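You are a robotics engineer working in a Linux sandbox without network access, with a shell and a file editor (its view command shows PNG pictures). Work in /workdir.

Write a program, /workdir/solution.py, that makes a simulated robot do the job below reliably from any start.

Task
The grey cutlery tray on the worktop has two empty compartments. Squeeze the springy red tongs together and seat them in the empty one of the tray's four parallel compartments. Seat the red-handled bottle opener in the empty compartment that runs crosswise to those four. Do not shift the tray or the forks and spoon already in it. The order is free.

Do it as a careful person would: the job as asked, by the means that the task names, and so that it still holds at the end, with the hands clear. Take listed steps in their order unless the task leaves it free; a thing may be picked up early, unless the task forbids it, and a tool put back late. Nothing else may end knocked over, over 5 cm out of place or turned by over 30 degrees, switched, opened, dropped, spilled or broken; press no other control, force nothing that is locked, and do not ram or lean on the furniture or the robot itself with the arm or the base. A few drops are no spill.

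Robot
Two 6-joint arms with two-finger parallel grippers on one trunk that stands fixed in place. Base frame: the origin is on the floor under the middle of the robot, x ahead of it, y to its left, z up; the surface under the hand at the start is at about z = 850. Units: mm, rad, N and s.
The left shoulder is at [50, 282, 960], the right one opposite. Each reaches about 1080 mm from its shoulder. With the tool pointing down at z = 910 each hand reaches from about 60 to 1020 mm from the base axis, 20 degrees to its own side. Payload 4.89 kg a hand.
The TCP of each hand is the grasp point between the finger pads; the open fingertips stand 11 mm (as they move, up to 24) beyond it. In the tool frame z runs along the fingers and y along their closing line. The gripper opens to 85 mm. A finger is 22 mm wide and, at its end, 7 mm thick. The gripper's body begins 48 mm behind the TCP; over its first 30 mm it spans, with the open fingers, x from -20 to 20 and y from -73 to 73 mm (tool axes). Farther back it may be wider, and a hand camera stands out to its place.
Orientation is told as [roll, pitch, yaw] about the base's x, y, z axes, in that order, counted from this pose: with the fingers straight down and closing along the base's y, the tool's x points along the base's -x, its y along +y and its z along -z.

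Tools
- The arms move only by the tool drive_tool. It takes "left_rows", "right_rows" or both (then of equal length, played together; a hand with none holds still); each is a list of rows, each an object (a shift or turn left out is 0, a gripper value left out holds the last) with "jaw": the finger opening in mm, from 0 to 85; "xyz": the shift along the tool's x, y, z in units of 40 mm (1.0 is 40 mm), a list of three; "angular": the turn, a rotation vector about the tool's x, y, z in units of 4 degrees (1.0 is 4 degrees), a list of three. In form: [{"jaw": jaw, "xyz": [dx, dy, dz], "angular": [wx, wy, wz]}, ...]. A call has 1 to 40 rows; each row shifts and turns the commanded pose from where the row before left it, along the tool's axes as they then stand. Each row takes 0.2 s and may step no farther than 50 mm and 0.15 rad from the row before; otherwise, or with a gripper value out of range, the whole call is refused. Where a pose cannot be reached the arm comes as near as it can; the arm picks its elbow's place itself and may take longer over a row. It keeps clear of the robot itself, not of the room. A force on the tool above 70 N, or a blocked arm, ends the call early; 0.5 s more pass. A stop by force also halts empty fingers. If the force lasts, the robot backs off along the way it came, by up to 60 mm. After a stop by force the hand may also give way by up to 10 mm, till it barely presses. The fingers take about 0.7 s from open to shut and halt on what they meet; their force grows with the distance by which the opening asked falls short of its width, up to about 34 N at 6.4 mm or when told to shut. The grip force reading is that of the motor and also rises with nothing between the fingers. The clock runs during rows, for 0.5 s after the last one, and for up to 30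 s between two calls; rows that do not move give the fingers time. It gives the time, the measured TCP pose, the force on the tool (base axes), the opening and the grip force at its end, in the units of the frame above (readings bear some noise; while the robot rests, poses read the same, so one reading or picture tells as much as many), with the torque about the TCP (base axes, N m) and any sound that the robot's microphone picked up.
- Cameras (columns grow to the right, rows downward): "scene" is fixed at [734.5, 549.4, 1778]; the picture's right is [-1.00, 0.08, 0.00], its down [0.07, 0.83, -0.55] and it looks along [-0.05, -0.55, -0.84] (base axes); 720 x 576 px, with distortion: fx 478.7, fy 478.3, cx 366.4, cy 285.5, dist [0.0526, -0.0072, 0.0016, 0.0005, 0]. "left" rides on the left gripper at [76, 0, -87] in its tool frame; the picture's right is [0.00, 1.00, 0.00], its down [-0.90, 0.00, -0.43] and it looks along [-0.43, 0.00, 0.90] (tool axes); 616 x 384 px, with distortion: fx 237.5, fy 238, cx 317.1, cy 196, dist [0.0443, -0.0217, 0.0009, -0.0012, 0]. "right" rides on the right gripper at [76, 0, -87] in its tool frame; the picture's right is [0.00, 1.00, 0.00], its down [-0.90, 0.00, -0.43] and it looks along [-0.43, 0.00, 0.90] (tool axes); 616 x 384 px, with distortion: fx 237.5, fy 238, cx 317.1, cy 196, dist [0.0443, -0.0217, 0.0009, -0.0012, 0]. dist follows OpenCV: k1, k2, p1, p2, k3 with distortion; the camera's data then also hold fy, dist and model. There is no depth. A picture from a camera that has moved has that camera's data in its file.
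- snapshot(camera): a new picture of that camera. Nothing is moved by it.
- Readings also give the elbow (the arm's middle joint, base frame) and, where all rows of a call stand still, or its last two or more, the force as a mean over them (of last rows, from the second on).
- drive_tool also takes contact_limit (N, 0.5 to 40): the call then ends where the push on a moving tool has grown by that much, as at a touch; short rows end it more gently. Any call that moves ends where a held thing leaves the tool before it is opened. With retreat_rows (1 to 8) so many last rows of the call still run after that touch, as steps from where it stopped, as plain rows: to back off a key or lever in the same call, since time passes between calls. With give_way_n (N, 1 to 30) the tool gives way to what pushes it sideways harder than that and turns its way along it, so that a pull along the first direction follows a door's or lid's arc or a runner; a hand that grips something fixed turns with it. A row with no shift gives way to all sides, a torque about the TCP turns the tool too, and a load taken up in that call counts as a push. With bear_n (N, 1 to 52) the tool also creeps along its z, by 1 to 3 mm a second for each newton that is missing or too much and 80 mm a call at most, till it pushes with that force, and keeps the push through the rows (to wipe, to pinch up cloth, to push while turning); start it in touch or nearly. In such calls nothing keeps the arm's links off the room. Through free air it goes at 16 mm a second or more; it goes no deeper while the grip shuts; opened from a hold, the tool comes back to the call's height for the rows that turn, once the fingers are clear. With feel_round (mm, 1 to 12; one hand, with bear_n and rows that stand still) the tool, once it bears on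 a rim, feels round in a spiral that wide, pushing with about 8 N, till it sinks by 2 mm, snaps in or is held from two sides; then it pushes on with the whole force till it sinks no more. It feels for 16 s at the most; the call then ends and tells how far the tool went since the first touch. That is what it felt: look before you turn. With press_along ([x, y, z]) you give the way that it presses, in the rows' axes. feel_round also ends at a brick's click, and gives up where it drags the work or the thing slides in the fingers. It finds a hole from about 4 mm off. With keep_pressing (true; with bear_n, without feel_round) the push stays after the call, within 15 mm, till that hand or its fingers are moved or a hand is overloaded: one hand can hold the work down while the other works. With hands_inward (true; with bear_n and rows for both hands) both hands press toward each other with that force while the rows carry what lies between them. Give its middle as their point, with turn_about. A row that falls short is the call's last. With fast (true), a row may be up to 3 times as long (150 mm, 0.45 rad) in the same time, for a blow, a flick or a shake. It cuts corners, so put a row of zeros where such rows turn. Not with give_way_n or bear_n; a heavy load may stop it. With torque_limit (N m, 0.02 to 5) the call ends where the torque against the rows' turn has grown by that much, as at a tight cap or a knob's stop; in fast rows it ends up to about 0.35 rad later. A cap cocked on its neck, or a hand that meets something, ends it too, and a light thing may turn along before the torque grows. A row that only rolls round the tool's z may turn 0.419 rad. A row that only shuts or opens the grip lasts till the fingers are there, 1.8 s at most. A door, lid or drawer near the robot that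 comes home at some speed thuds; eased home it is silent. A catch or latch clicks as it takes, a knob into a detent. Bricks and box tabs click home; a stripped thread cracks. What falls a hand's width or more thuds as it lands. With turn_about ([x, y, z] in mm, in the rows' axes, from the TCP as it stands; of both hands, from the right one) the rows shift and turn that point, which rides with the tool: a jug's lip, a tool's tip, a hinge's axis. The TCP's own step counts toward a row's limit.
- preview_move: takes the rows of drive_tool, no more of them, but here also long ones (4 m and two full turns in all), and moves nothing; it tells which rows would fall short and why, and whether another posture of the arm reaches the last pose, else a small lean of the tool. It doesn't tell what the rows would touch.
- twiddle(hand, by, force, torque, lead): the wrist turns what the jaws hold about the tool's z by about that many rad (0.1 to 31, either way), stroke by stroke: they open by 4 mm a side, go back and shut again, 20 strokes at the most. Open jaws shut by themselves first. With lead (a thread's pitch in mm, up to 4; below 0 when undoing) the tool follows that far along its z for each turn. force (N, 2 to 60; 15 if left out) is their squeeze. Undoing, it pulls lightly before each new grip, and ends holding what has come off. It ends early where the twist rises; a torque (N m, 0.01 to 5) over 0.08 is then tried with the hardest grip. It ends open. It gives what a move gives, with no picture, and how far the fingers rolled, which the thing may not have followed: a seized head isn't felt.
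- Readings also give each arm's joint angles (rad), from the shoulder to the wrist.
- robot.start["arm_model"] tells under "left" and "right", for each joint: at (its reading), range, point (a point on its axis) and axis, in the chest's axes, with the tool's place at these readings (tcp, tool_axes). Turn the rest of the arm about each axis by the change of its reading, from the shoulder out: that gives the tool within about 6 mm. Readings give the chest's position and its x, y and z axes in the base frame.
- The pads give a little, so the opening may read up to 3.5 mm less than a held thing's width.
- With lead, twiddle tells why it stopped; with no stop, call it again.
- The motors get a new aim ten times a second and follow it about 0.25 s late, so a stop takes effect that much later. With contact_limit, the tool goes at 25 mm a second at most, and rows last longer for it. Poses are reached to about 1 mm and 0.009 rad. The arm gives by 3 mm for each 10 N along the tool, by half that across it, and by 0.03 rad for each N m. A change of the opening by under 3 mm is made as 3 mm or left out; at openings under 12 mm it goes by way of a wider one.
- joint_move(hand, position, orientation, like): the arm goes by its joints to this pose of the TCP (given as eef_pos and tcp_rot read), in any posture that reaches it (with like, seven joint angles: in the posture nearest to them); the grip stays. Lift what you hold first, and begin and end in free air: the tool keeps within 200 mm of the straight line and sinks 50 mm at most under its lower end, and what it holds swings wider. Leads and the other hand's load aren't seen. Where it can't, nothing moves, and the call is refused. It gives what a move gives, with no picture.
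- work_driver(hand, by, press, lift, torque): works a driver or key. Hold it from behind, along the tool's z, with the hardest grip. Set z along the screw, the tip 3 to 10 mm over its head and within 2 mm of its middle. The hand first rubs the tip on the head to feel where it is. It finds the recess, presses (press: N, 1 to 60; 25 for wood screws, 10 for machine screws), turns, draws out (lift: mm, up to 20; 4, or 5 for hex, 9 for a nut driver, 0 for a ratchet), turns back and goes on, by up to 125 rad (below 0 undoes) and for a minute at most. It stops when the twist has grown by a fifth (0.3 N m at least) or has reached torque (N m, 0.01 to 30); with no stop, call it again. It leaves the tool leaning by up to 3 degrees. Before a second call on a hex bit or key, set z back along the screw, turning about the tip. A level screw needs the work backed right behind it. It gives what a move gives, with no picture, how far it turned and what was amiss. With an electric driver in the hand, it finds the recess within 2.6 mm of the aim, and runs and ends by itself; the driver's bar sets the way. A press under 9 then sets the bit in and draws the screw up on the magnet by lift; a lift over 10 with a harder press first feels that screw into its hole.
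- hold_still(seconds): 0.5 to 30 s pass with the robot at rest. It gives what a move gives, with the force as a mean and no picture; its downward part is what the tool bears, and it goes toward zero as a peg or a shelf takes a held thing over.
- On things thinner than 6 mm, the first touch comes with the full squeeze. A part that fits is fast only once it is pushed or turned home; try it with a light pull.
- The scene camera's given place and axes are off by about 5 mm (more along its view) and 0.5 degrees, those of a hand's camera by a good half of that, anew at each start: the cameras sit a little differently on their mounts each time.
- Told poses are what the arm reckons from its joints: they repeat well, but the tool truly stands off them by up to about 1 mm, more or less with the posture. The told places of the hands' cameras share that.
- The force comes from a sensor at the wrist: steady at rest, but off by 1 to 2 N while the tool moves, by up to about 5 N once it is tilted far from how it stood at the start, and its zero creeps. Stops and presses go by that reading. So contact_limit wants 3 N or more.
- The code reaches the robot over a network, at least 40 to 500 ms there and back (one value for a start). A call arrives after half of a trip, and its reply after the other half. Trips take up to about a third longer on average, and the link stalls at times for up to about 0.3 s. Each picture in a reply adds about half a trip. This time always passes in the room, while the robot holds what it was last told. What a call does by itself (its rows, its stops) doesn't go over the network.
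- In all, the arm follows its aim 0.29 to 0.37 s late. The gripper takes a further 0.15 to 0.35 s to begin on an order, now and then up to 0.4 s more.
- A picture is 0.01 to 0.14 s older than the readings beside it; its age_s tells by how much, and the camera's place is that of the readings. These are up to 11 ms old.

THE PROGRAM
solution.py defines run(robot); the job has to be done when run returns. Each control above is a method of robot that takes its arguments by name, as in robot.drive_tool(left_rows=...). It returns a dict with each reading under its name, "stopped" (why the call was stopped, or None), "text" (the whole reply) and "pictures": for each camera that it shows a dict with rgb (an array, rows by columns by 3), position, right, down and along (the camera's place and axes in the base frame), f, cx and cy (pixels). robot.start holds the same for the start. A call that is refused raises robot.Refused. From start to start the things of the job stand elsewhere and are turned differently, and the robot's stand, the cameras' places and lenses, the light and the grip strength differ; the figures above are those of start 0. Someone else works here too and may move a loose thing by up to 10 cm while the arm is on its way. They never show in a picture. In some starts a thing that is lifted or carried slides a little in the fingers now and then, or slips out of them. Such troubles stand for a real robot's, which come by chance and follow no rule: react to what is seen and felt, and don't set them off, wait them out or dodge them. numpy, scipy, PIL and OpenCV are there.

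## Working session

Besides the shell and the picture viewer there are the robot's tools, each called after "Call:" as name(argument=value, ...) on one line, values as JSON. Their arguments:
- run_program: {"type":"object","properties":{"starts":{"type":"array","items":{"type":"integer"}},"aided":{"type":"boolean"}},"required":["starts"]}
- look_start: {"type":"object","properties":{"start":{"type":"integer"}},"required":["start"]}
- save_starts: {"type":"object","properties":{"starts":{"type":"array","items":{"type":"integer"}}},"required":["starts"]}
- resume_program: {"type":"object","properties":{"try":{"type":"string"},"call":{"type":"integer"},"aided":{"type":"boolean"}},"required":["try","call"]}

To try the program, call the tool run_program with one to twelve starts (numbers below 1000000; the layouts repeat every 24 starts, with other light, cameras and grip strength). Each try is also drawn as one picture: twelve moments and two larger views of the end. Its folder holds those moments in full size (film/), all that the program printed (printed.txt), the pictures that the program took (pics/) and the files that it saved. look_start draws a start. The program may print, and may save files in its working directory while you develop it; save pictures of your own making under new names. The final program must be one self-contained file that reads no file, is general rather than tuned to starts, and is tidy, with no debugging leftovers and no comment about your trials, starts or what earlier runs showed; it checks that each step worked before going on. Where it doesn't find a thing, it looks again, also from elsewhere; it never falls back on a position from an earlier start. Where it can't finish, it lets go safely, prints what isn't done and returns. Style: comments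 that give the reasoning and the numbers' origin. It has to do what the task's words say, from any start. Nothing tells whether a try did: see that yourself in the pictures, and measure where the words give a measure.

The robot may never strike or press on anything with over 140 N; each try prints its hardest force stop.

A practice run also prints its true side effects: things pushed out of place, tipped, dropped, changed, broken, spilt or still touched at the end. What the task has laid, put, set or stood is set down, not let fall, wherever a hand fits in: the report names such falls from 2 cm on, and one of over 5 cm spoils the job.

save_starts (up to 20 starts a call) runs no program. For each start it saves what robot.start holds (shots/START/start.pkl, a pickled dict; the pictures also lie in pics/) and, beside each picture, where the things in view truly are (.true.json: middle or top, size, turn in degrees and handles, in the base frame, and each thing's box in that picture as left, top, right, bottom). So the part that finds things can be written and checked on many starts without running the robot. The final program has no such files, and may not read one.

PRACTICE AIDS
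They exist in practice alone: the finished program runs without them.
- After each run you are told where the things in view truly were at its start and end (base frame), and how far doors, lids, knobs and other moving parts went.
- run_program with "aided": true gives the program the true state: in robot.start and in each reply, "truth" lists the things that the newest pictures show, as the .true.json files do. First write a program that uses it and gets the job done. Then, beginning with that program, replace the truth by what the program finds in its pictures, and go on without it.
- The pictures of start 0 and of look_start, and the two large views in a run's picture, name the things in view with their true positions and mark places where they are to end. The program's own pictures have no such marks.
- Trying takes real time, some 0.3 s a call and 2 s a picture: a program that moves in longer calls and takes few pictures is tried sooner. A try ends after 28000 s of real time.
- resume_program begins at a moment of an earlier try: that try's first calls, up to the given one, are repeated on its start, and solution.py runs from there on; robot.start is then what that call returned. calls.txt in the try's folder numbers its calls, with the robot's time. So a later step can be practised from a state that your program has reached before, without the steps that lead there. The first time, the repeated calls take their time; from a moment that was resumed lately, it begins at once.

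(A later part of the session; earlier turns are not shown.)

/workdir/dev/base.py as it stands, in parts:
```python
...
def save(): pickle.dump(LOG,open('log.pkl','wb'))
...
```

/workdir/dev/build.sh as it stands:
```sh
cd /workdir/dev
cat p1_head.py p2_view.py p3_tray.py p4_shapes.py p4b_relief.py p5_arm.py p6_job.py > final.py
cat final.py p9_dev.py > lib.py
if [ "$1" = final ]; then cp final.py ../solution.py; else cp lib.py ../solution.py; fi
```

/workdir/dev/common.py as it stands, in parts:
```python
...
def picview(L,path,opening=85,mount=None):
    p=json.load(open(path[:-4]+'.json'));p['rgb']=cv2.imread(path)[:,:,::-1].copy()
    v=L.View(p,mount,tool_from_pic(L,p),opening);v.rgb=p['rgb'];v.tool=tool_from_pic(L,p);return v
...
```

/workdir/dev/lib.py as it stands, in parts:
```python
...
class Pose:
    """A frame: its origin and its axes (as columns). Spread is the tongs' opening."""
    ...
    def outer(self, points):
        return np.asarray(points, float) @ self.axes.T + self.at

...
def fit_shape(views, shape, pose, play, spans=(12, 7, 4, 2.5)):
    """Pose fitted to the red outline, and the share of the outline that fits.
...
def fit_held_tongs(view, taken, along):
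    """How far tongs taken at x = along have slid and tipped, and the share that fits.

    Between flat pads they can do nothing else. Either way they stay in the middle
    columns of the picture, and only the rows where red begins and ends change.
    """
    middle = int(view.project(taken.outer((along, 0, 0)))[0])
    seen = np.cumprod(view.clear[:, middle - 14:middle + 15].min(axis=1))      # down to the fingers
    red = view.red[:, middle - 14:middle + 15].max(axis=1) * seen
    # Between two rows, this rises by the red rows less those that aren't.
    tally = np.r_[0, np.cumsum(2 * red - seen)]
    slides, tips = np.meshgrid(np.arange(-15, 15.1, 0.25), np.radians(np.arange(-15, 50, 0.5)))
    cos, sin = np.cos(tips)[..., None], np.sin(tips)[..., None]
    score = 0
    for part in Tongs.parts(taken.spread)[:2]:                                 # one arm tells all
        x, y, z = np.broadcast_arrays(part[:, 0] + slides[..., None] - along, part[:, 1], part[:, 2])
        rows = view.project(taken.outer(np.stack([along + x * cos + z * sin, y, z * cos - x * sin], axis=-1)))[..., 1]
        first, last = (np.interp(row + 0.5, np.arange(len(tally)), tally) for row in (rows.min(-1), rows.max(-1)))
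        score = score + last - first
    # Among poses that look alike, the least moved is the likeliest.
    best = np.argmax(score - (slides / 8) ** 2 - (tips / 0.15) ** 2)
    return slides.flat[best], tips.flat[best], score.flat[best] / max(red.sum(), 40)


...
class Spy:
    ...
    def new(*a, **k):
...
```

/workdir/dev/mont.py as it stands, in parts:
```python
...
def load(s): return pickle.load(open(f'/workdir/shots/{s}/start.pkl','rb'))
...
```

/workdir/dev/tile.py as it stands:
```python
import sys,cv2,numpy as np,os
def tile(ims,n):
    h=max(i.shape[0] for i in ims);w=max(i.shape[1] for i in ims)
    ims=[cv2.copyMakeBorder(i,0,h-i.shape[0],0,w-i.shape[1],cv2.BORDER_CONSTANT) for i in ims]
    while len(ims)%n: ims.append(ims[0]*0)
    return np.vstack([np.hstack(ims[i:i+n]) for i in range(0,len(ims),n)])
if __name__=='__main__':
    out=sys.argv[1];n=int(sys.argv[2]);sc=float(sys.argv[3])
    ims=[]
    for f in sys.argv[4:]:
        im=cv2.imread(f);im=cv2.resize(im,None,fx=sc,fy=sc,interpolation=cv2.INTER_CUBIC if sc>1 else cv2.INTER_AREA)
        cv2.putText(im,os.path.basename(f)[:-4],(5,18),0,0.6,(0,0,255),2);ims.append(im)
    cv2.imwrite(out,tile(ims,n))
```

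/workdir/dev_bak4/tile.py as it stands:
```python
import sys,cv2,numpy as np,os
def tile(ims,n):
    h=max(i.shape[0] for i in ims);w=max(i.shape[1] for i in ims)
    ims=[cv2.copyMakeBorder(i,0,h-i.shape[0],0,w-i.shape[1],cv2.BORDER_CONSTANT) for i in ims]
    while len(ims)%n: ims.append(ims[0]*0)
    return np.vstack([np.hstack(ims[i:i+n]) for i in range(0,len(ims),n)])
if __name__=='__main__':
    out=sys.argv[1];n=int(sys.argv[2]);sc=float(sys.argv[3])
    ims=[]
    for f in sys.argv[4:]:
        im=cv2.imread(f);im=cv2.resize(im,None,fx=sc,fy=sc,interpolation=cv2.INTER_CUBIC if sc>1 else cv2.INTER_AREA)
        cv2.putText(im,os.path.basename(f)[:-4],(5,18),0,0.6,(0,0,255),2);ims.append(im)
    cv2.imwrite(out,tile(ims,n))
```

```bash
cd /workdir/dev; for s in 106 111; do echo == $s; cut -c1-170 ../runs/024_start$s/notes.txt | sed 's/stopped in row/r/'; done; grep -B3 -A2 "fell short" ../runs/024_start102/notes.txt | cut -c1-170
```

```text
== 106
8 t21 survey right [760.3 -69.5] -89.98 3 625.28 [-3.1 0.3 -0.3] [-0.037 0.308 0.034]
14 t35 sight ton [643.8 -603.7 865.0][0.0 0.0 136.2] 0.99 
14 t35 tray 3 True [763.0 -69.9] -89.74 None
14 t35 plan right 98.00 [92.7 0.0 17.3][180.0 -17.2 0.0] 54 room 70.86 [102.0 93.0 869.0][0.0 0.0 -90.0]s-0.033
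17 t48 confirm [-0.5 -0.4] -0.04
19 t54 confirm [1.0 -0.2] 0.09
20 t57 jaw 0 12.70 35.90 [0.400 -0.400 0.300]
22 t59 held -3.75 41.50 0.94 
24 t62 held -4.00 41.50 0.94 
26 t67 tray 1 True [760.3 -69.4] -89.98 None
27 t67 held 5.00 -2.50 0.62 
27 t67 TROUBLE lower_into_tray could not see how the tongs lay in the fingers
28 t67 held 5.25 -1.00 0.62 
30 t70 held -2.75 -9.00 0.57 
32 t79 stop 14 [579.8 -542.2 1016.7] r 22 (right hand): the forc [0.7 0.0 -1.8]
33 t81 lay_down 
41 t96 sight ton [720.0 -671.9 865.0][0.0 0.0 136.7] 0.98 
47 t110 sight ton [719.4 -671.4 865.0][0.0 0.0 136.7] 0.97 
47 t110 tray 3 False [760.3 -69.4] -89.98 None
47 t110 plan right 98.00 [92.7 0.0 17.3][180.0 -17.2 0.0] 54 room 30.03 [102.0 93.0 869.0][0.0 0.0 -90.0]s-0.033
50 t122 confirm [-0.8 -0.4] -0.05
52 t128 confirm [1.3 -0.1] 0.09
53 t132 jaw 0 12.70 34.00 [-0.300 0.500 0.100]
55 t134 held 0.25 -2.00 0.99 
57 t136 held 0.50 -1.50 0.99 
59 t140 tray 1 True [760.7 -69.0] -90.03 None
60 t140 held -1.00 1.50 0.99 
62 t143 held -0.75 1.50 0.99 
63 t151 stop 9 [760.1 -175.3 886.7] r 36 (right hand): the forc [-0.100 0.300 0.400]
63 t151 lowered dz 0.41 [760.7 -69.0] -90.03
66 t157 jaw 36 35.60 0.10 [-0.1 -0.7 0.1]
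75 t178 sight ton [853.5 -172.5 875.4][-1.6 -0.4 178.9]s-0.037 0.93 
75 t178 tray 3 True [760.5 -69.4] -89.95 None
75 t178 seated [103.2 92.9 875.4][-1.6 -0.4 -91.1]s-0.037
83 t201 survey left [760.8 -71.5] -90.05 3 625.81 [-0.1 0.4 -2.7] [0.074 -0.123 -0.054]
89 t214 sight bot [541.8 200.1 861.5][0.0 0.0 111.7] 1.00 
89 t214 tray 3 True [761.4 -71.5] -89.99 None
89 t214 plan right -10.00 [-10.0 0.0 16.4][180.0 0.0 0.0] 37 room 81.16 [54.0 138.0 865.5][0.0 0.0 180.0]
93 t232 confirm [-0.400 -0.183] -0.15
95 t238 confirm [-2.3 -0.6] 0.43
96 t241 jaw 0 20.80 35.70 [0.000 0.000 0.200]
97 t242 stop None [546.8 190.3 1020.1] r 5 (right hand): the held  [-0.5 0.6 -0.2]
97 t242 TROUBLE put_in_tray the right arm was stopped: r 5 (right hand): the held thi
105 t261 sight bot [578.1 197.8 861.5][0.0 0.0 114.9] 1.00 
105 t261 tray 3 True [761.6 -71.6] -90.02 None
105 t261 plan right -10.00 [-10.0 0.0 16.4][180.0 0.0 0.0] 37 room 57.94 [54.0 138.0 865.5][0.0 0.0 180.0]
109 t278 confirm [0.0 -0.6] -0.58
111 t284 confirm [-1.8 -0.2] 0.43
112 t287 jaw 0 20.80 35.00 [-0.100 -0.200 0.500]
116 t296 tray 1 True [761.0 -69.8] -89.98 None
119 t309 stop 9 [899.0 -133.8 881.6] r 11 (right hand): the forc [-0.1 0.5 1.6]
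119 t309 lowered dz -0.25 [761.0 -69.8] -89.98
120 t311 jaw 29 28.90 0.20 [-0.9 0.2 1.2]
129 t329 sight bot [902.6 -138.6 861.5][0.0 0.0 90.6] 0.97 
129 t329 tray 3 True [762.6 -71.9] -90.31 None
129 t329 seated [65.9 140.4 861.5][0.0 0.0 -179.1]
135 t342 sight ton [855.2 -175.4 875.8][-1.2 -0.3 178.7]s-0.037 0.93 
135 t342 tray 3 True [762.7 -72.0] -90.31 None
135 t342 seated [102.9 93.0 875.8][-1.2 -0.3 -91.0]s-0.037
== 111
8 t19 survey right [711.0 -19.8] -89.93 3 575.99 [1.9 -0.0 3.0] [-0.191 0.299 0.111]
14 t32 sight ton [599.8 -187.9 865.0][0.0 0.0 -98.6] 0.99 
14 t32 tray 3 True [711.1 -19.0] -89.93 None
14 t32 plan right 98.00 [92.7 0.0 17.3][180.0 -17.2 0.0] 54 room 32.10 [102.0 93.0 869.0][0.0 0.0 -90.0]s-0.033
17 t46 confirm [-0.188 -0.386] 0.04
19 t52 TROUBLE confirm the tongs no longer lay where seen
28 t69 sight ton [513.3 -201.2 865.0][0.0 0.0 -84.8] 0.99 
34 t83 sight ton [513.7 -201.2 865.0][0.0 0.0 -84.9] 0.99 
34 t83 tray 3 True [711.2 -19.0] -89.90 None
34 t83 plan right 98.00 [92.7 0.0 17.3][180.0 -17.2 0.0] 54 room 77.20 [102.0 -159.0 869.0][0.0 0.0 90.0]s-0.033
37 t93 confirm [-0.125 -0.250] 0.06
39 t100 confirm [1.4 -0.4] -0.01
40 t103 jaw 0 12.80 30.00 [-0.7 -0.7 -0.3]
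42 t105 held 2.00 29.00 0.96 
44 t110 held 2.75 29.00 0.96 
46 t113 tray 1 True [710.9 -19.7] -89.87 None
47 t113 held 0.50 32.50 0.96 
49 t115 held 0.25 32.00 0.96 
51 t131 lowered dz 0.31 [710.9 -19.7] -89.87
54 t138 jaw 36 36.50 2.20 [0.4 -0.4 -1.8]
63 t158 sight ton [544.9 -119.9 882.0][-0.5 1.9 -0.8]s-0.023 0.95 
63 t158 tray 3 True [706.9 -19.7] -90.65 None
63 t158 seated [102.0 -160.8 882.0][-0.5 1.9 89.9]s-0.023
71 t180 survey left [706.6 -19.9] -90.64 3 576.63 [0.4 1.5 1.1] [-0.212 -0.033 -0.002]
77 t194 sight bot [561.4 362.7 861.5][0.0 0.0 170.5] 1.00 
77 t194 tray 3 True [708.3 -19.7] -90.68 None
77 t194 plan left -10.00 [-10.0 0.0 16.4][180.0 0.0 0.0] 37 room 73.21 [-30.0 138.0 865.5][0.0 0.0 0.0]
80 t205 confirm [-1.8 0.0] -0.09
82 t211 confirm [-2.1 0.1] -0.04
83 t213 jaw 0 20.90 33.50 [-0.2 -0.3 0.8]
84 t215 stop None [573.0 360.8 1019.5] r 5 (left hand): the held t [-0.100 -0.300 -0.100]
84 t215 TROUBLE put_in_tray the left arm was stopped: r 5 (left hand): the held thing
92 t230 sight bot [590.7 394.3 861.5][0.0 0.0 111.2] 0.97 
92 t230 tray 3 True [708.1 -19.8] -90.67 None
92 t230 plan left -10.00 [-10.0 0.0 16.4][180.0 0.0 0.0] 37 room 55.86 [-54.0 138.0 865.5][0.0 0.0 180.0]
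95 t244 confirm [-1.8 -0.5] -0.61
97 t250 confirm [-1.9 -0.3] -0.08
98 t252 jaw 0 20.90 33.90 [-0.1 -0.6 0.5]
102 t261 tray 1 True [706.8 -20.5] -90.62 None
105 t274 lowered dz -0.45 [706.8 -20.5] -90.62
106 t277 jaw 29 29.30 0.00 [-0.1 -0.6 0.4]
115 t294 sight bot [847.2 33.3 861.5][0.0 0.0 90.5] 0.99 
115 t294 tray 3 True [707.6 -20.0] -90.71 None
115 t294 seated [-55.0 139.0 861.5][0.0 0.0 -178.7]
121 t307 sight ton [545.2 -119.3 880.1][1.3 1.5 -0.9]s-0.022 0.97 
121 t307 tray 3 True [707.4 -19.4] -90.68 None
121 t307 seated [101.9 -161.0 880.1][1.3 1.5 89.8]s-0.022
61 t156 confirm [-1.1 0.3] 0.04
62 t158 jaw 0 20.30 35.00 [0.6 -0.9 1.3]
66 t168 tray 1 True [710.2 -70.0] -90.23 None
69 t182 stop 9 [846.5 -57.3 883.0] it fell short [-0.9 -0.6 7.9]
69 t182 lowered dz 1.88 [710.2 -70.0] -90.23
70 t184 jaw 29 28.30 0.00 [2.7 -1.0 3.3]
72 t190 stop None [813.6 -44.0 1074.5] it fell short [0.3 -0.7 0.2]
80 t204 sight bot [848.2 -73.3 861.5][0.0 0.0 -91.5] 0.97 
80 t204 tray 3 True [709.6 -69.9] -90.21 None
```

```bash
cd /workdir/dev; grep -H "sight bot" ../runs/0{19,20,21,22,23}_*/notes.txt | sed 's/.*runs.//; s/.notes.txt//' | awk '{t=$NF; z=$(NF-2); if (t!=0 || z !~ /862|866|865/) print $1,$2,$(NF-5),$(NF-4),$(NF-3),$(NF-2),$(NF-1),$NF}' | head -50; ls ../runs/024_start106/pics | sed -n 1,200p | tr '\n' ' ' | sed 's/[0-9]*_[a-z]*.json //g'
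```

```text
020_start36:79 t199 1.00 T[516.0, 222.0, 861.0] -124.0 18
022_start45:91 t214 0.98 T[429.0, 441.0, 861.0] 107.0 18
022_start45:114 t279 0.98 T[412.0, 48.0, 865.0] 87.0 18
022_start46:97 t246 0.99 T[526.0, 306.0, 861.0] -150.0 18
022_start46:103 t259 1.00 T[526.0, 306.0, 861.0] -150.0 18
022_start46:118 t296 1.00 T[523.0, 301.0, 861.0] -157.0 18
022_start46:141 t361 1.00 T[492.0, -6.0, 865.0] -126.0 18
023_start0:136 t333 0.99 T[612.0, 208.0, 857.0] -127.0 173
023_start0:159 t395 0.97 T[662.0, 98.0, 861.0] -115.0 161
023_start1:132 t335 0.98 T[571.0, 96.0, 911.0] -94.0 0
023_start15:138 t368 0.95 T[563.0, 250.0, 857.0] 100.0 161
023_start15:144 t381 0.99 T[563.0, 250.0, 857.0] 100.0 161
023_start15:167 t449 0.96 T[847.0, 36.0, 861.0] 91.0 161
023_start3:119 t308 0.95 T[573.0, 75.0, 907.0] -68.0 44
023_start3:143 t378 1.00 T[462.0, -14.0, 865.0] -81.0 18
023_start6:141 t403 0.97 T[602.0, 100.0, 894.0] -61.0 47
023_start9:120 t352 0.98 T[513.0, 201.0, 894.0] -91.0 59
023_start9:143 t426 0.99 T[801.0, 28.0, 865.0] -90.0 18
000_left.png 000_right.png 000_scene.png 006_right.png 008_right.png 011_right.png 014_right.png 016_right.png 019_right.png 024_right.png 027_right.png 031_right.png 033_right.png 036_right.png 037_right.png 038_right.png 040_right.png 050_right.png 053_right.png 055_right.png 058_right.png 060_right.png 063_right.png 067_right.png 070_right.png 073_right.png 076_right.png 078_right.png 079_right.png 082_right.png 093_right.png 096_right.png 098_right.png 103_left.png 106_left.png 108_left.png 110_left.png 113_left.png 115_left.png 120_right.png 123_right.png 130_left.png 132_left.png 134_left.png 139_right.png 142_right.png 147_right.png 157_right.png 160_right.png 162_right.png 164_right.png 166_right.png 168_right.png grep: ../runs/021_*/notes.txt: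 No such file or directory
```

```bash
cd /workdir/dev; python - <<'E'
from PIL import Image
d='../runs/024_start106/pics/'
ims=[Image.open(d+n) for n in ('120_right.png','139_right.png','123_right.png','142_right.png')]
W=Image.new('RGB',(1200,1100))
for i,im in enumerate(ims):
    c=im.crop((217,0,417,384)).resize((300,576),Image.LANCZOS) if i>=2 else im.crop((267,90,367,282)).resize((300,576),Image.LANCZOS)
    W.paste(c,(i*300,0))
for i,n in enumerate(('033_right.png','036_right.png')):
    W.paste(Image.open(d+n).resize((600,374)),(i*600,580))
W.crop((0,0,1200,960)).save('m0.png')
E
cat ../runs/024_start106/calls.txt | sed -n 20,34p | cut -c1-120
```

```text
20 57.4 s drive_tool
21 59.3 s drive_tool
22 59.5 s snapshot
23 62.1 s drive_tool
24 62.3 s snapshot
25 66.6 s drive_tool
26 66.7 s snapshot
27 67.0 s snapshot
28 67.3 s snapshot
29 69.8 s drive_tool
30 70.0 s snapshot
31 74.1 s drive_tool
32 79.2 s drive_tool
33 81.3 s drive_tool
34 82.8 s drive_tool
```

View /workdir/dev/m0.png

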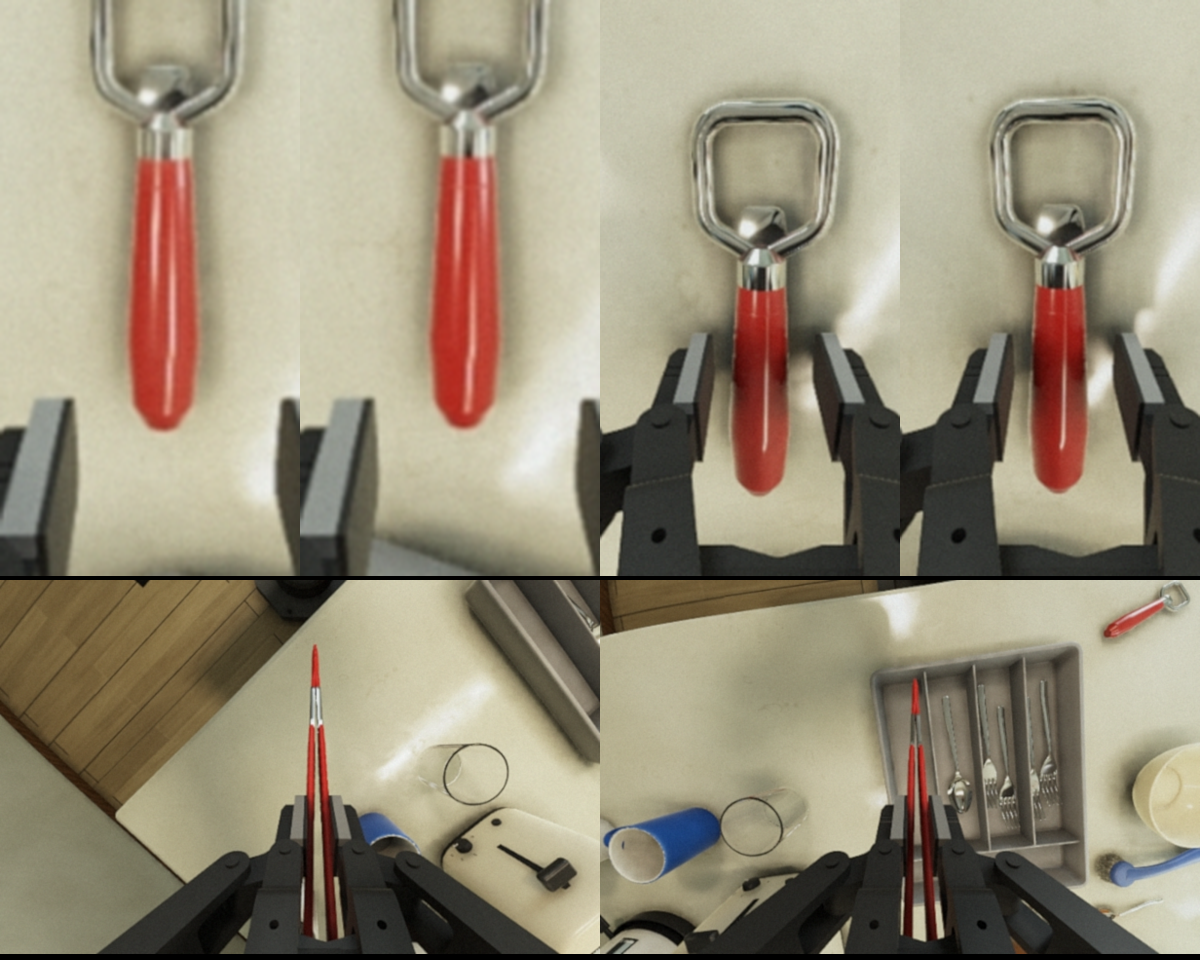

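```bash
cd /workdir/dev; for f in ../runs/0{1[5-9],2[0-4]}_*/notes.txt; do awk -v f=$(basename $(dirname $f)) '/ jaw 0 /{n=$1; t=$2; w=$5} /stop .*held/{print f, "w" w, "call+" $1-n, t "->" $2, $5,$6,$7, $10, $11}' $f; done
```

```text
017_start5 w22.70 call+1 t179->t180 [570.3 432.6 1020.2] row 5
017_start5 w22.70 call+5 t216->t224 [474.7 329.4 1021.8] row 5
018_start5 w20.80 call+2 t284->t289 [474.4 409.1 1020.5] row 14
020_start28 w12.80 call+3 t59->t64 [551.6 -371.3 1044.9] row 6
020_start32 w12.90 call+3 t59->t64 [682.2 -361.9 1022.7] row 7
020_start36 w20.30 call+2 t178->t184 [541.0 232.1 1020.2] row 18
020_start36 w20.30 call+1 t222->t224 [523.6 230.3 1019.9] row 6
020_start37 w20.80 call+2 t235->t243 [488.7 286.8 1020.6] row 23
022_start45 w20.40 call+1 t199->t201 [417.5 433.8 995.0] row 4
022_start46 w20.80 call+1 t230->t232 [599.9 284.4 1020.4] row 5
022_start46 w20.80 call+1 t279->t280 [537.7 311.3 1019.1] row 5
024_start106 w20.80 call+1 t241->t242 [546.8 190.3 1020.1] row 5
024_start110 w20.40 call+1 t165->t166 [545.4 364.2 1021.2] row 6
024_start110 w20.40 call+1 t204->t205 [533.5 358.6 1020.0] row 5
024_start110 w20.40 call+2 t244->t248 [610.3 351.4 1020.2] row 8
024_start111 w20.90 call+1 t213->t215 [573.0 360.8 1019.5] row 5
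```

Call:
run_program(starts=[106], aided=true)

```text
start 106: the program ran to its end; ended at 232 s after 88 calls; force stops 0; side effects: none; picture: runs/025_start106/film.png
truly, at the start (base frame, mm): tongs middle [541.0, -527.0, 865.0], turned 136.0 degrees; cutlery tray top [727.0, -172.0, 854.0], turned -90.0 degrees; bottle opener middle [541.0, 202.0, 862.0], turned 112.0 degrees; cutlery tray top [898.0, -70.0, 854.0], turned -90.0 degrees; fork middle [715.0, 46.0, 865.0], turned 0.0 degrees; fork middle [737.0, 18.0, 865.0], turned 0.0 degrees; fork middle [709.0, -50.0, 865.0], turned 0.0 degrees; fork middle [745.0, -22.0, 865.0], turned 0.0 degrees; cutlery tray middle [760.0, -70.0, 875.0], turned -90.0 degrees; spoon middle [715.0, -103.0, 863.0], turned 2.0 degrees; cereal bowl middle [810.0, 220.0, 884.0], turned -90.0 degrees; tumbler middle [765.0, -390.0, 896.0], turned -90.0 degrees; sponge middle [780.0, 380.0, 866.0]
truly, at the end (base frame, mm): tongs middle [729.0, -183.0, 869.0], turned 176.0 degrees; cutlery tray top [728.0, -172.0, 854.0], turned -90.0 degrees; bottle opener middle [900.0, -131.0, 866.0], turned 90.0 degrees; cutlery tray top [899.0, -70.0, 854.0], turned -90.0 degrees; tumbler middle [765.0, -390.0, 896.0], turned -90.0 degrees; mug middle [775.0, -560.0, 897.0], turned -110.0 degrees; sponge middle [780.0, 380.0, 866.0]; slice of bread middle [759.0, 610.0, 863.0]; side plate middle [760.0, 610.0, 860.0], turned -90.0 degrees
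truly, parts that move: toaster browning dial turns from 0 (shut) to 250 (open) degrees: 100 at the start, 100 to 100 on the way, 100 at the end; toaster cancel button slides from 0 (shut) to 2 (open) mm: -0 at the start, -0 to -0 on the way, -0 at the end; toaster lever slides from 0 (shut) to 76 (open) mm: -0 at the start, -0 to -0 on the way, -0 at the end; kettle switch turns from 0 (shut) to 14 (open) degrees: 0 at the start, 0 to 0 on the way, 0 at the end; top right drawer slides from 0 (shut) to 400 (open) mm: 0 at the start, 0 to 0 on the way, 0 at the end; dial turns from 0 (shut) to 355 (open) degrees: 0 at the start, 0 to 0 on the way, 0 at the end
tongs: seated
bottle opener: seated
```

```bash
cd /workdir/dev; cat t18.py; cat common.py; sed -n 1,40p t14.py
```

```text
import sys,glob,re
import lib as L
from lib import *
from common import picview
def sightings(r,name):
    LOG=pickle.load(open(r+'/log.pkl','rb'))
    snaps=[c[1] for c in LOG if c[0]=='call' and c[2]=='snapshot']
    pics=sorted(p for p in glob.glob(r+'/pics/*.png') if not p.split('/')[-1].startswith('000'))
    for e in LOG:
        if e[0]=='note' and e[2]=='sight' and e[3]['shape']==name and e[3]['pose']:
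            i=snaps.index(e[1])
            T=[c for c in LOG if c[0]=='call' and c[1]==e[1]][0][3].get('truth',[])
            T=[t for t in T if t['name']==name] or [e[3]['truth'].get(name)]
            yield e[1],[picview(L,p,85,e[3]['mount']) for p in pics[i-2:i+1]],Pose(*e[3]['pose']),T[0]
if __name__=='__main__':
  ims=[]
  for r in sorted(glob.glob('../runs/023_*')+glob.glob('../runs/022_*')+['../runs/020_start36']):
    for n,V,p,T in sightings(r,'bottle opener'):
        q,sh=fit_shape(V,Opener,p,(10,10,20,0,0.2,0.1,0))
        print(r[8:],n,T['centre'][2],T['tilt'],'fit z %.1f'%q.at[2],'tail z %.1f'%q.outer((-38,0,0))[2],'pitch %.1f'%np.degrees(np.arcsin(-q.axes[2,0])),'%.2f'%sh)
        if T['tilt']>150 or (len(ims)<4 and r.endswith('46')):
            ims.append(np.hstack([cv2.remap(v.rgb,v.project(p.outer(np.stack(np.meshgrid(np.arange(-80,85,.5),np.arange(-35,35,.5),[0.]),-1)[:,:,0])).astype(np.float32),None,cv2.INTER_CUBIC) for v in V]))
            cv2.putText(ims[-1],str(T['tilt']),(5,20),0,0.6,(0,0,255),2)
  cv2.imwrite('m0.png',np.vstack(ims)[...,::-1])
import pickle,json,numpy as np,cv2,time
from scipy.spatial.transform import Rotation
from t4 import truth
from tile import tile
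np.set_printoptions(precision=2,suppress=True,linewidth=200)
R0=np.diag([-1.,1,-1])
def start_views(L,s):
    d=pickle.load(open(f'/workdir/shots/{s}/start.pkl','rb'));V={}
    for h in('left','right'):
        tool=L.Pose(np.array(d[h+'_eef_pos']),Rotation.from_euler('xyz',d[h+'_tcp_rot']).as_matrix()@R0)
        V[h]=L.View(d['pictures'][h],None,tool,d[h+'_grip_width']);V[h].rgb=d['pictures'][h]['rgb']
    V['scene']=L.View(d['pictures']['scene']);V['scene'].rgb=d['pictures']['scene']['rgb']
    return V
def tool_from_pic(L,p):
    A=np.array([p['right'],p['down'],p['along']]);M=np.array([[0,1,0],[-.9027,0,-.4304],[-.4304,0,.9027]])
    R=A.T@M;return L.Pose(np.array(p['position'])-R@[76,0,-87.3],R)
def picview(L,path,opening=85,mount=None):
    p=json.load(open(path[:-4]+'.json'));p['rgb']=cv2.imread(path)[:,:,::-1].copy()
    v=L.View(p,mount,tool_from_pic(L,p),opening);v.rgb=p['rgb'];v.tool=tool_from_pic(L,p);return v
STARTS=list(range(26))+[48,49]
def true_pose(L,t):
    p=L.level(*t['centre'],np.radians(t['yaw']))
    return p.moved((-126.5,-16.5,0)) if t['name']=='tongs' else p
def draw(L,v,shape,pose,sc=2):
    im=cv2.resize(v.rgb[:,:,::-1],None,fx=sc,fy=sc,interpolation=cv2.INTER_CUBIC)
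    cs,_=cv2.findContours(cv2.resize((v.clear<.5).astype(np.uint8),None,fx=sc,fy=sc),cv2.RETR_LIST,cv2.CHAIN_APPROX_SIMPLE);cv2.drawContours(im,cs,-1,(255,200,0),1)
    if pose is not None:
      for p in shape.parts(pose.spread):
        q=(v.project(pose.outer(p))+.5)*sc-.5;cv2.polylines(im,[cv2.convexHull((np.clip(q,-5e3,5e3)*16).astype(np.int32))],True,(0,255,0),1,cv2.LINE_AA,4)
    return im
from common import *
import sys,glob,lib as L
def sights(run):
    log=pickle.load(open(f'/workdir/runs/{run}/log.pkl','rb'))
    pics=sorted(glob.glob(f'/workdir/runs/{run}/pics/*.png'))[3:]
    snaps=[e[1] for e in log if e[0]=='call' and e[2]=='snapshot'];tray=None
    for e in log:
        if e[0]=='note' and 'tray' in e[3]:tray=L.Pose(*e[3]['tray'])
        if e[0]=='note' and e[2]=='sight':
            k=snaps.index(e[1]);n=e[3]
            yield e[1],[picview(L,p,85,n['mount']) for p in pics[k-2:k+1]],(L.Tongs if n['shape']=='tongs' else L.Opener),n['pose'] and L.Pose(*n['pose']),tray,n['truth']
def relief_image(views,sh,pose,tray):
    r=L.Relief(views,sh,pose,tray);im=np.zeros((384,616,3),np.uint8)
    p=r.points[np.argsort(r.points[:,2])];q=pose.inner(p)
    col=cv2.applyColorMap(np.clip((p[:,2]-850)*2.1,0,255).astype(np.uint8)[:,None],cv2.COLORMAP_JET)[:,0]
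    for (x,y,_),c in zip(q,col):cv2.circle(im,(int(308-y),int(192-x+sh.middle)),1,c.tolist(),-1)
    for part in sh.parts(pose.spread):cv2.polylines(im,[cv2.convexHull(np.c_[308-part[:,1],192-part[:,0]+sh.middle].astype(np.int32))],True,(255,255,255))
    return im
if __name__=='__main__':
    ims=[]
    for a in sys.argv[1:]:
        run,ns=a.split(':');ns=[int(x) for x in ns.split(',')]
        for n,views,sh,pose,tray,T in sights(run):
            if n in ns: ims+=[draw(L,v,sh,pose,1) for v in views[::2]]+[relief_image(views,sh,pose,tray)]
    cv2.imwrite('m0.png',tile(ims,3))
```

```bash
cd /workdir/dev; cat > t20.py <<'E'
import sys,glob
import lib as L
from lib import *
from common import picview
def picks(r):
    LOG=pickle.load(open(r+'/log.pkl','rb'))
    snaps=[c[1] for c in LOG if c[0]=='call' and c[2]=='snapshot']
    pics=sorted(p for p in glob.glob(r+'/pics/*.png') if not p.split('/')[-1].startswith('000'))
    mounts={};last=None;conf=[]
    for e in LOG:
        if e[0]!='note':continue
        if e[2]=='sight':
            last=e;conf=[]
            mounts[pics[snaps.index(e[1])].split('_')[-1]]=e[3]['mount']
        if e[2]=='confirm' and last[3]['shape']=='bottle opener':
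            conf.append(pics[snaps.index(e[1])])
            if len(conf)==2:
                i=snaps.index(last[1])
                T=e[3]['truth'].get('bottle opener')
                m=mounts.get(conf[0].split('_')[-1])
                if m is None: continue
                yield e[1],[picview(L,p,85,last[3]['mount']) for p in pics[i-2:i+1]],[picview(L,p,37,m) for p in conf],Pose(*last[3]['pose']),T
if __name__=='__main__':
  for r in sorted(glob.glob('../runs/023_*')+glob.glob('../runs/022_*')+['../runs/020_start36','../runs/024_start106','../runs/024_start110','../runs/024_start111']):
    for n,V,C,p,T in picks(r):
        if p.at[2]>870: continue
        o=[]
        for views in (V,C[1:],C,V+C):
            q,sh=fit_shape(views,Opener,p,(10,10,20,0,0.2,0.1,0))
            o.append('z%.1f/%.1f p%.1f'%(q.outer((-38,0,0))[2],q.outer((19,0,0))[2],np.degrees(np.arcsin(-q.axes[2,0]))))
        print(r[8:],n,T and (T['centre'][2],T['tilt']),' | '.join(o))
E
python t20.py
```

```text
020_start36 68 (862.0, 0) z860.8/856.2 p4.6 | z857.7/855.4 p2.3 | z862.1/863.5 p-1.5 | z862.3/862.7 p-0.4
020_start36 84 (861.0, 18) z861.5/857.7 p3.8 | z859.4/859.3 p0.1 | z862.4/865.3 p-2.9 | z862.8/865.2 p-2.5
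020_start36 105 (862.0, 0) z862.2/857.0 p5.2 | z858.0/857.3 p0.6 | z861.6/863.9 p-2.3 | z863.3/866.4 p-3.1
022_start40 62 (862.0, 0) z860.8/856.5 p4.3 | z859.1/858.2 p0.8 | z862.5/865.2 p-2.7 | z861.4/860.8 p0.7
022_start43 82 (862.0, 0) z863.7/857.2 p6.5 | z858.8/857.8 p1.0 | z863.5/865.7 p-2.3 | z863.6/865.4 p-1.8
022_start44 62 (862.0, 0) z861.9/858.4 p3.4 | z861.4/863.4 p-2.0 | z862.8/865.8 p-3.1 | z863.2/865.0 p-1.8
022_start45 81 (862.0, 0) z861.6/855.7 p6.0 | z861.5/864.1 p-2.6 | z863.7/867.5 p-3.9 | z862.7/864.8 p-2.1
022_start45 96 (861.0, 18) z862.3/856.0 p6.3 | z861.5/863.1 p-1.6 | z864.3/868.0 p-3.8 | z863.2/865.4 p-2.3
022_start46 87 (862.0, 0) z861.7/856.3 p5.4 | z858.7/858.9 p-0.2 | z863.5/866.8 p-3.3 | z864.2/867.5 p-3.4
022_start46 108 (861.0, 18) z862.1/858.1 p4.0 | z859.2/857.8 p1.4 | z862.4/863.2 p-0.8 | z862.3/862.1 p0.2
022_start46 123 (861.0, 18) z862.5/858.2 p4.3 | z859.5/858.7 p0.8 | z861.1/863.6 p-2.5 | z862.0/863.3 p-1.3
022_start47 81 (862.0, 0) z861.7/853.5 p8.2 | z860.3/861.5 p-1.2 | z863.6/866.4 p-2.9 | z862.2/862.6 p-0.4
023_start0 123 (862.0, 0) z863.4/858.0 p5.4 | z861.0/863.3 p-2.3 | z864.2/868.5 p-4.3 | z864.0/867.2 p-3.2
023_start0 141 (857.0, 173) z862.1/857.7 p4.5 | z859.5/860.5 p-0.9 | z861.8/864.0 p-2.2 | z861.9/863.7 p-1.8
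023_start1 119 (862.0, 0) z861.8/856.3 p5.6 | z862.1/864.0 p-1.9 | z862.6/865.6 p-3.0 | z862.9/865.0 p-2.1
023_start15 125 (862.0, 0) z862.0/858.2 p3.9 | z858.6/857.9 p0.7 | z862.4/864.3 p-1.9 | z862.0/862.7 p-0.7
023_start15 149 (857.0, 161) z863.4/858.9 p4.6 | z862.8/864.6 p-1.8 | z863.7/865.8 p-2.1 | z863.6/865.4 p-1.8
023_start3 106 (862.0, 0) z861.6/856.1 p5.5 | z857.4/857.2 p0.2 | z862.4/865.2 p-2.8 | z863.4/866.8 p-3.4
023_start6 128 (862.0, 0) z861.0/856.3 p4.8 | z857.5/848.7 p8.8 | z860.6/855.6 p5.1 | z861.4/858.0 p3.5
023_start9 107 (862.0, 0) z861.0/857.5 p3.5 | z856.4/855.0 p1.5 | z863.2/865.3 p-2.1 | z862.4/862.5 p-0.0
024_start106 95 None z861.3/858.4 p2.9 | z864.2/867.0 p-2.8 | z864.9/868.0 p-3.1 | z862.6/863.4 p-0.8
024_start106 111 None z861.5/859.4 p2.2 | z862.4/864.6 p-2.3 | z863.8/866.8 p-3.0 | z861.3/861.0 p0.3
024_start110 61 None z861.2/857.8 p3.4 | z858.7/855.4 p3.3 | z863.3/864.2 p-0.9 | z861.7/858.7 p3.1
024_start110 76 None z862.0/858.4 p3.6 | z860.3/855.1 p5.2 | z860.8/855.8 p5.0 | z861.3/857.5 p3.9
024_start110 91 None z861.9/859.7 p2.2 | z862.5/860.7 p1.9 | z861.1/857.0 p4.1 | z861.3/857.5 p3.9
024_start110 107 None z861.3/855.9 p5.5 | z860.9/860.6 p0.3 | z864.1/866.8 p-2.7 | z861.1/858.5 p2.6
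024_start111 82 None z861.6/857.5 p4.1 | z856.5/853.6 p2.9 | z862.5/865.1 p-2.6 | z862.2/863.3 p-1.2
024_start111 97 None z861.2/857.3 p3.9 | z864.2/867.2 p-3.0 | z862.8/865.3 p-2.5 | z861.4/861.5 p-0.1
```

```bash
cd /workdir/dev; cat > t21.py <<'E'
import glob,pickle,numpy as np
o=[]
for r in sorted(glob.glob('../runs/01[6-9]_*')+glob.glob('../runs/02[0-2]_*')):
    try:LOG=pickle.load(open(r+'/log.pkl','rb'))
    except Exception: continue
    d=None
    for e in LOG:
        if e[0]!='call':continue
        if 'left_eef_pos' in e[3]: d=e[3]
        if e[2]=='snapshot' and d:
            for t in e[3].get('truth',[]) or []:
                if t['name']=='bottle opener' and t['centre'][2]>930:
                    p=min((np.array(d[s+'_eef_pos']) for s in('left','right')),key=lambda p:np.linalg.norm(p-t['centre']))
                    v=np.array(t['centre'])-p;y=np.radians(t['yaw'])
                    o.append(f"{r[13:]}:{t.get('tilt')}/{v[0]*np.cos(y)+v[1]*np.sin(y):.0f}/{v[2]:.0f}")
print(' '.join(o))
E
python t21.py
cat > r4.py <<'E'

def run(robot):
    d = robot.snapshot(camera="right")
    print([t for t in d["truth"] if t["name"] == "tongs"], robot.start.get("right_eef_pos"), robot.start.get("right_tcp_rot"), robot.start.get("right_grip_width"))
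E
cat lib.py r4.py > ../solution.py
```

```text
tart0:1/4/-17 tart0:1/4/-18 tart0:1/3/-18 tart0:1/3/-18 tart0:1/3/-17 tart0:1/4/-18 tart0:1/3/-16 tart11:1/4/-16 tart11:1/4/-16 tart11:1/4/-17 tart11:1/4/-17 tart11:1/4/-17 tart5:40/35/-46 tart5:40/34/-46 tart0:1/13/-16 tart1:1/13/-18 tart10:1/12/-15 tart2:0/12/-17 tart5:0/-2/-16 tart6:1/14/-16 tart27:1/9/-17 tart28:1/7/-18 tart31:0/13/-15 tart32:1/11/-17 tart33:1/12/-17 tart36:14/11/-17 tart37:14/7/-24 tart38:1/7/-18 tart39:1/13/-16 tart40:1/8/-17 tart41:1/13/-17 tart42:0/14/-18 tart40:1/1/-17 tart43:1/12/-17 tart44:0/8/-16 tart45:18/2/-17 tart46:18/3/-18 tart47:7/-1/-18
```

Call:
resume_program(try="024_start106", call=25, aided=true)

```text
start 106: the program ran to its end; ended at 67 s after 1 calls; force stops 0; side effects: tongs is still touched; tongs/arm is still touched; picture: runs/026_start106/film.png
truly, at the start (base frame, mm): tongs middle [541.0, -527.0, 865.0], turned 136.0 degrees; cutlery tray top [727.0, -172.0, 854.0], turned -90.0 degrees; bottle opener middle [541.0, 202.0, 862.0], turned 112.0 degrees; cutlery tray top [898.0, -70.0, 854.0], turned -90.0 degrees; fork middle [715.0, 46.0, 865.0], turned 0.0 degrees; fork middle [737.0, 18.0, 865.0], turned 0.0 degrees; fork middle [709.0, -50.0, 865.0], turned 0.0 degrees; fork middle [745.0, -22.0, 865.0], turned 0.0 degrees; cutlery tray middle [760.0, -70.0, 875.0], turned -90.0 degrees; spoon middle [715.0, -103.0, 863.0], turned 2.0 degrees; cereal bowl middle [810.0, 220.0, 884.0], turned -90.0 degrees; tumbler middle [765.0, -390.0, 896.0], turned -90.0 degrees; sponge middle [780.0, 380.0, 866.0]
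truly, at the end (base frame, mm): tongs middle [712.0, -168.0, 1082.0], turned 160.0 degrees; cutlery tray top [727.0, -172.0, 854.0], turned -90.0 degrees; bottle opener middle [541.0, 202.0, 862.0], turned 112.0 degrees; cutlery tray top [898.0, -70.0, 854.0], turned -90.0 degrees; spoon middle [715.0, -103.0, 863.0], turned 2.0 degrees; cutlery tray middle [760.0, -70.0, 875.0], turned -90.0 degrees; fork middle [709.0, -50.0, 865.0], turned 0.0 degrees; fork middle [745.0, -22.0, 865.0], turned 0.0 degrees; fork middle [737.0, 18.0, 865.0], turned 0.0 degrees; tumbler middle [765.0, -390.0, 896.0], turned -90.0 degrees; fork middle [715.0, 46.0, 865.0], turned 0.0 degrees; toaster cancel button middle [875.0, -390.0, 888.0], slid to -0.0 (shut 0.0, open 2.0); toaster lever middle [981.0, -420.0, 976.0], slid to -0.0 (shut 0.0, open 76.0); toaster browning dial middle [872.0, -450.0, 888.0], turned to 100.0 degrees (shut 0.0, open 250.0); sponge middle [780.0, 380.0, 866.0]; slice of bread middle [759.0, 610.0, 863.0]
truly, parts that move: toaster browning dial turns from 0 (shut) to 250 (open) degrees: 100 at the start, 100 to 100 on the way, 100 at the end; toaster cancel button slides from 0 (shut) to 2 (open) mm: -0 at the start, -0 to -0 on the way, -0 at the end; toaster lever slides from 0 (shut) to 76 (open) mm: -0 at the start, -0 to -0 on the way, -0 at the end; top right drawer slides from 0 (shut) to 400 (open) mm: 0 at the start, 0 to 0 on the way, 0 at the end
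[{'name': 'tongs', 'centre': [711.0, -168.0, 1082.0], 'size': [269.0, 45.0, 30.0], 'yaw': 160.0, 'tilt': 50, 'foot_top_z': [969.0, 1196.0], 'handles': [[734.0, -161.0, 1108.0]]}] [724.4, -171.7, 1128.9] [0.002, 0.302, -0.131] 12.7
```

```bash
cd /workdir/dev
python - <<'E'
import pickle
for e in pickle.load(open('/workdir/runs/024_start102/log.pkl','rb')):
    if e[0]=='call' and 69<=e[1]<=73:
        d=e[3];print(e[1],d.get('left_eef_pos'),d.get('left_tcp_rot'),d.get('left_joint angles'),d.get('stopped'),d['text'][:200].replace('\n','|') if e[1]==72 else '')
E
sed -i 's/np.arange(-15, 15.1, 0.25), np.radians(np.arange(-15, 50, 0.5))/np.arange(-30, 15.1, 0.25), np.radians(np.arange(-15, 75, 0.5))/' p4_shapes.py; sh build.sh
python - <<'E'
import sys,glob,time; sys.path.insert(0,'/workdir/dev')
import lib as L
from lib import *
from common import picview
for r in ['024_start106','024_start111','020_start28','022_start40','020_start32']:
    r='/workdir/runs/'+r
    LOG=pickle.load(open(r+'/log.pkl','rb'))
    snaps=[c[1] for c in LOG if c[0]=='call' and c[2]=='snapshot']
    pics=sorted(p for p in glob.glob(r+'/pics/*.png') if not p.split('/')[-1].startswith('000'))
    for e in LOG:
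        if e[0]=='note' and e[2]=='sight': m=e[3]['mount']
        if e[0]=='note' and e[2]=='held':
            t=time.time();s,tp,sh=fit_held_tongs(picview(L,pics[snaps.index(e[1])],12.7,m),Pose(*e[3]['taken']),98.)
            T=e[3]['truth'].get('tongs',{})
            print(r[-8:],e[1],'old %.1f %.0f %.2f'%(e[3]['r'][0],np.degrees(e[3]['r'][1]),e[3]['r'][2]),'new %.1f %.0f %.2f'%(s,np.degrees(tp),sh),T.get('tilt'),'%.1fs'%(time.time()-t))
E
rm -f notes.txt
```

```text
69 [846.5, -57.3, 883.0] [-0.014, 0.298, 1.562] [0.326, 1.126, 0.0, 0.546, 1.78, 1.293, 1.906] None 
70 [846.7, -56.8, 883.9] [-0.011, 0.297, 1.562] [0.326, 1.126, 0.0, 0.541, 1.772, 1.293, 1.904] None 
71 [847.4, -56.5, 931.3] [0.002, 0.302, 1.566] [0.323, 1.129, 0.0, 0.412, 1.637, 1.285, 1.902] None 
72 [813.6, -44.0, 1074.5] [0.0, 0.302, 1.566] [0.321, 1.044, 0.0, 0.209, 1.349, 1.285, 1.901] None t: 190.1|left_eef_pos: [813.6, -44.0, 1074.5]|left_tcp_rot: [0.0, 0.302, 1.566]|left_contact_force: [0.3, -0.7, 0.2]|left_mean force: [-0.5, -0.41, 0.43]|left_moment: [0.1, 0.02, -0.03]|left_grip_widt
73 [808.7, -42.3, 1080.1] [0.0, 0.302, 1.566] [0.321, 1.012, 0.0, 0.258, 1.365, 1.285, 1.901] None 
start106 22 old -3.8 42 0.94 new -3.8 42 0.94 None 0.2s
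start106 24 old -4.0 42 0.94 new -4.0 42 0.94 None 0.2s
start106 27 old 5.0 -2 0.62 new 5.0 -2 0.61 None 0.1s
start106 28 old 5.2 -1 0.62 new 5.2 -1 0.61 None 0.1s
start106 30 old -2.8 -9 0.57 new -2.8 -9 0.57 None 0.1s
start106 55 old 0.2 -2 0.99 new 0.2 -2 0.99 None 0.1s
start106 57 old 0.5 -2 0.99 new 0.5 -2 0.99 None 0.1s
start106 60 old -1.0 2 0.99 new -1.0 2 0.99 None 0.1s
start106 62 old -0.8 2 0.99 new -0.8 2 0.99 None 0.1s
start111 42 old 2.0 29 0.96 new 2.0 29 0.96 None 0.1s
start111 44 old 2.8 29 0.96 new 2.8 29 0.96 None 0.1s
start111 47 old 0.5 32 0.96 new 0.5 32 0.96 None 0.1s
start111 49 old 0.2 32 0.96 new 0.2 32 0.96 None 0.1s
_start28 23 old 0.2 8 0.99 new 0.2 8 0.99 10 0.1s
_start28 41 old 1.0 10 0.99 new 1.0 10 0.99 10 0.1s
_start28 43 old 0.2 10 0.99 new 0.2 10 0.99 10 0.2s
_start28 46 old -1.8 12 0.99 new -1.8 12 0.99 13 0.1s
_start28 48 old -2.5 15 0.99 new -2.5 15 0.99 15 0.1s
_start40 22 old -0.8 20 0.99 new -0.8 20 0.99 24 0.1s
_start40 24 old -0.2 20 0.99 new -0.2 20 0.99 24 0.1s
_start40 27 old 0.2 20 0.99 new 0.2 20 0.99 24 0.1s
_start40 29 old 0.0 20 0.99 new 0.0 20 0.99 24 0.1s
_start32 22 old 0.8 -2 0.99 new 0.8 -2 0.99 0 0.1s
_start32 45 old 0.8 -2 0.99 new 0.8 -2 0.99 0 0.1s
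_start32 47 old 0.5 -1 0.99 new 0.5 -1 0.99 0 0.1s
_start32 50 old 0.8 -1 0.99 new 0.8 -1 0.99 0 0.1s
_start32 52 old 0.5 -2 0.99 new 0.5 -2 0.99 0 0.1s
```

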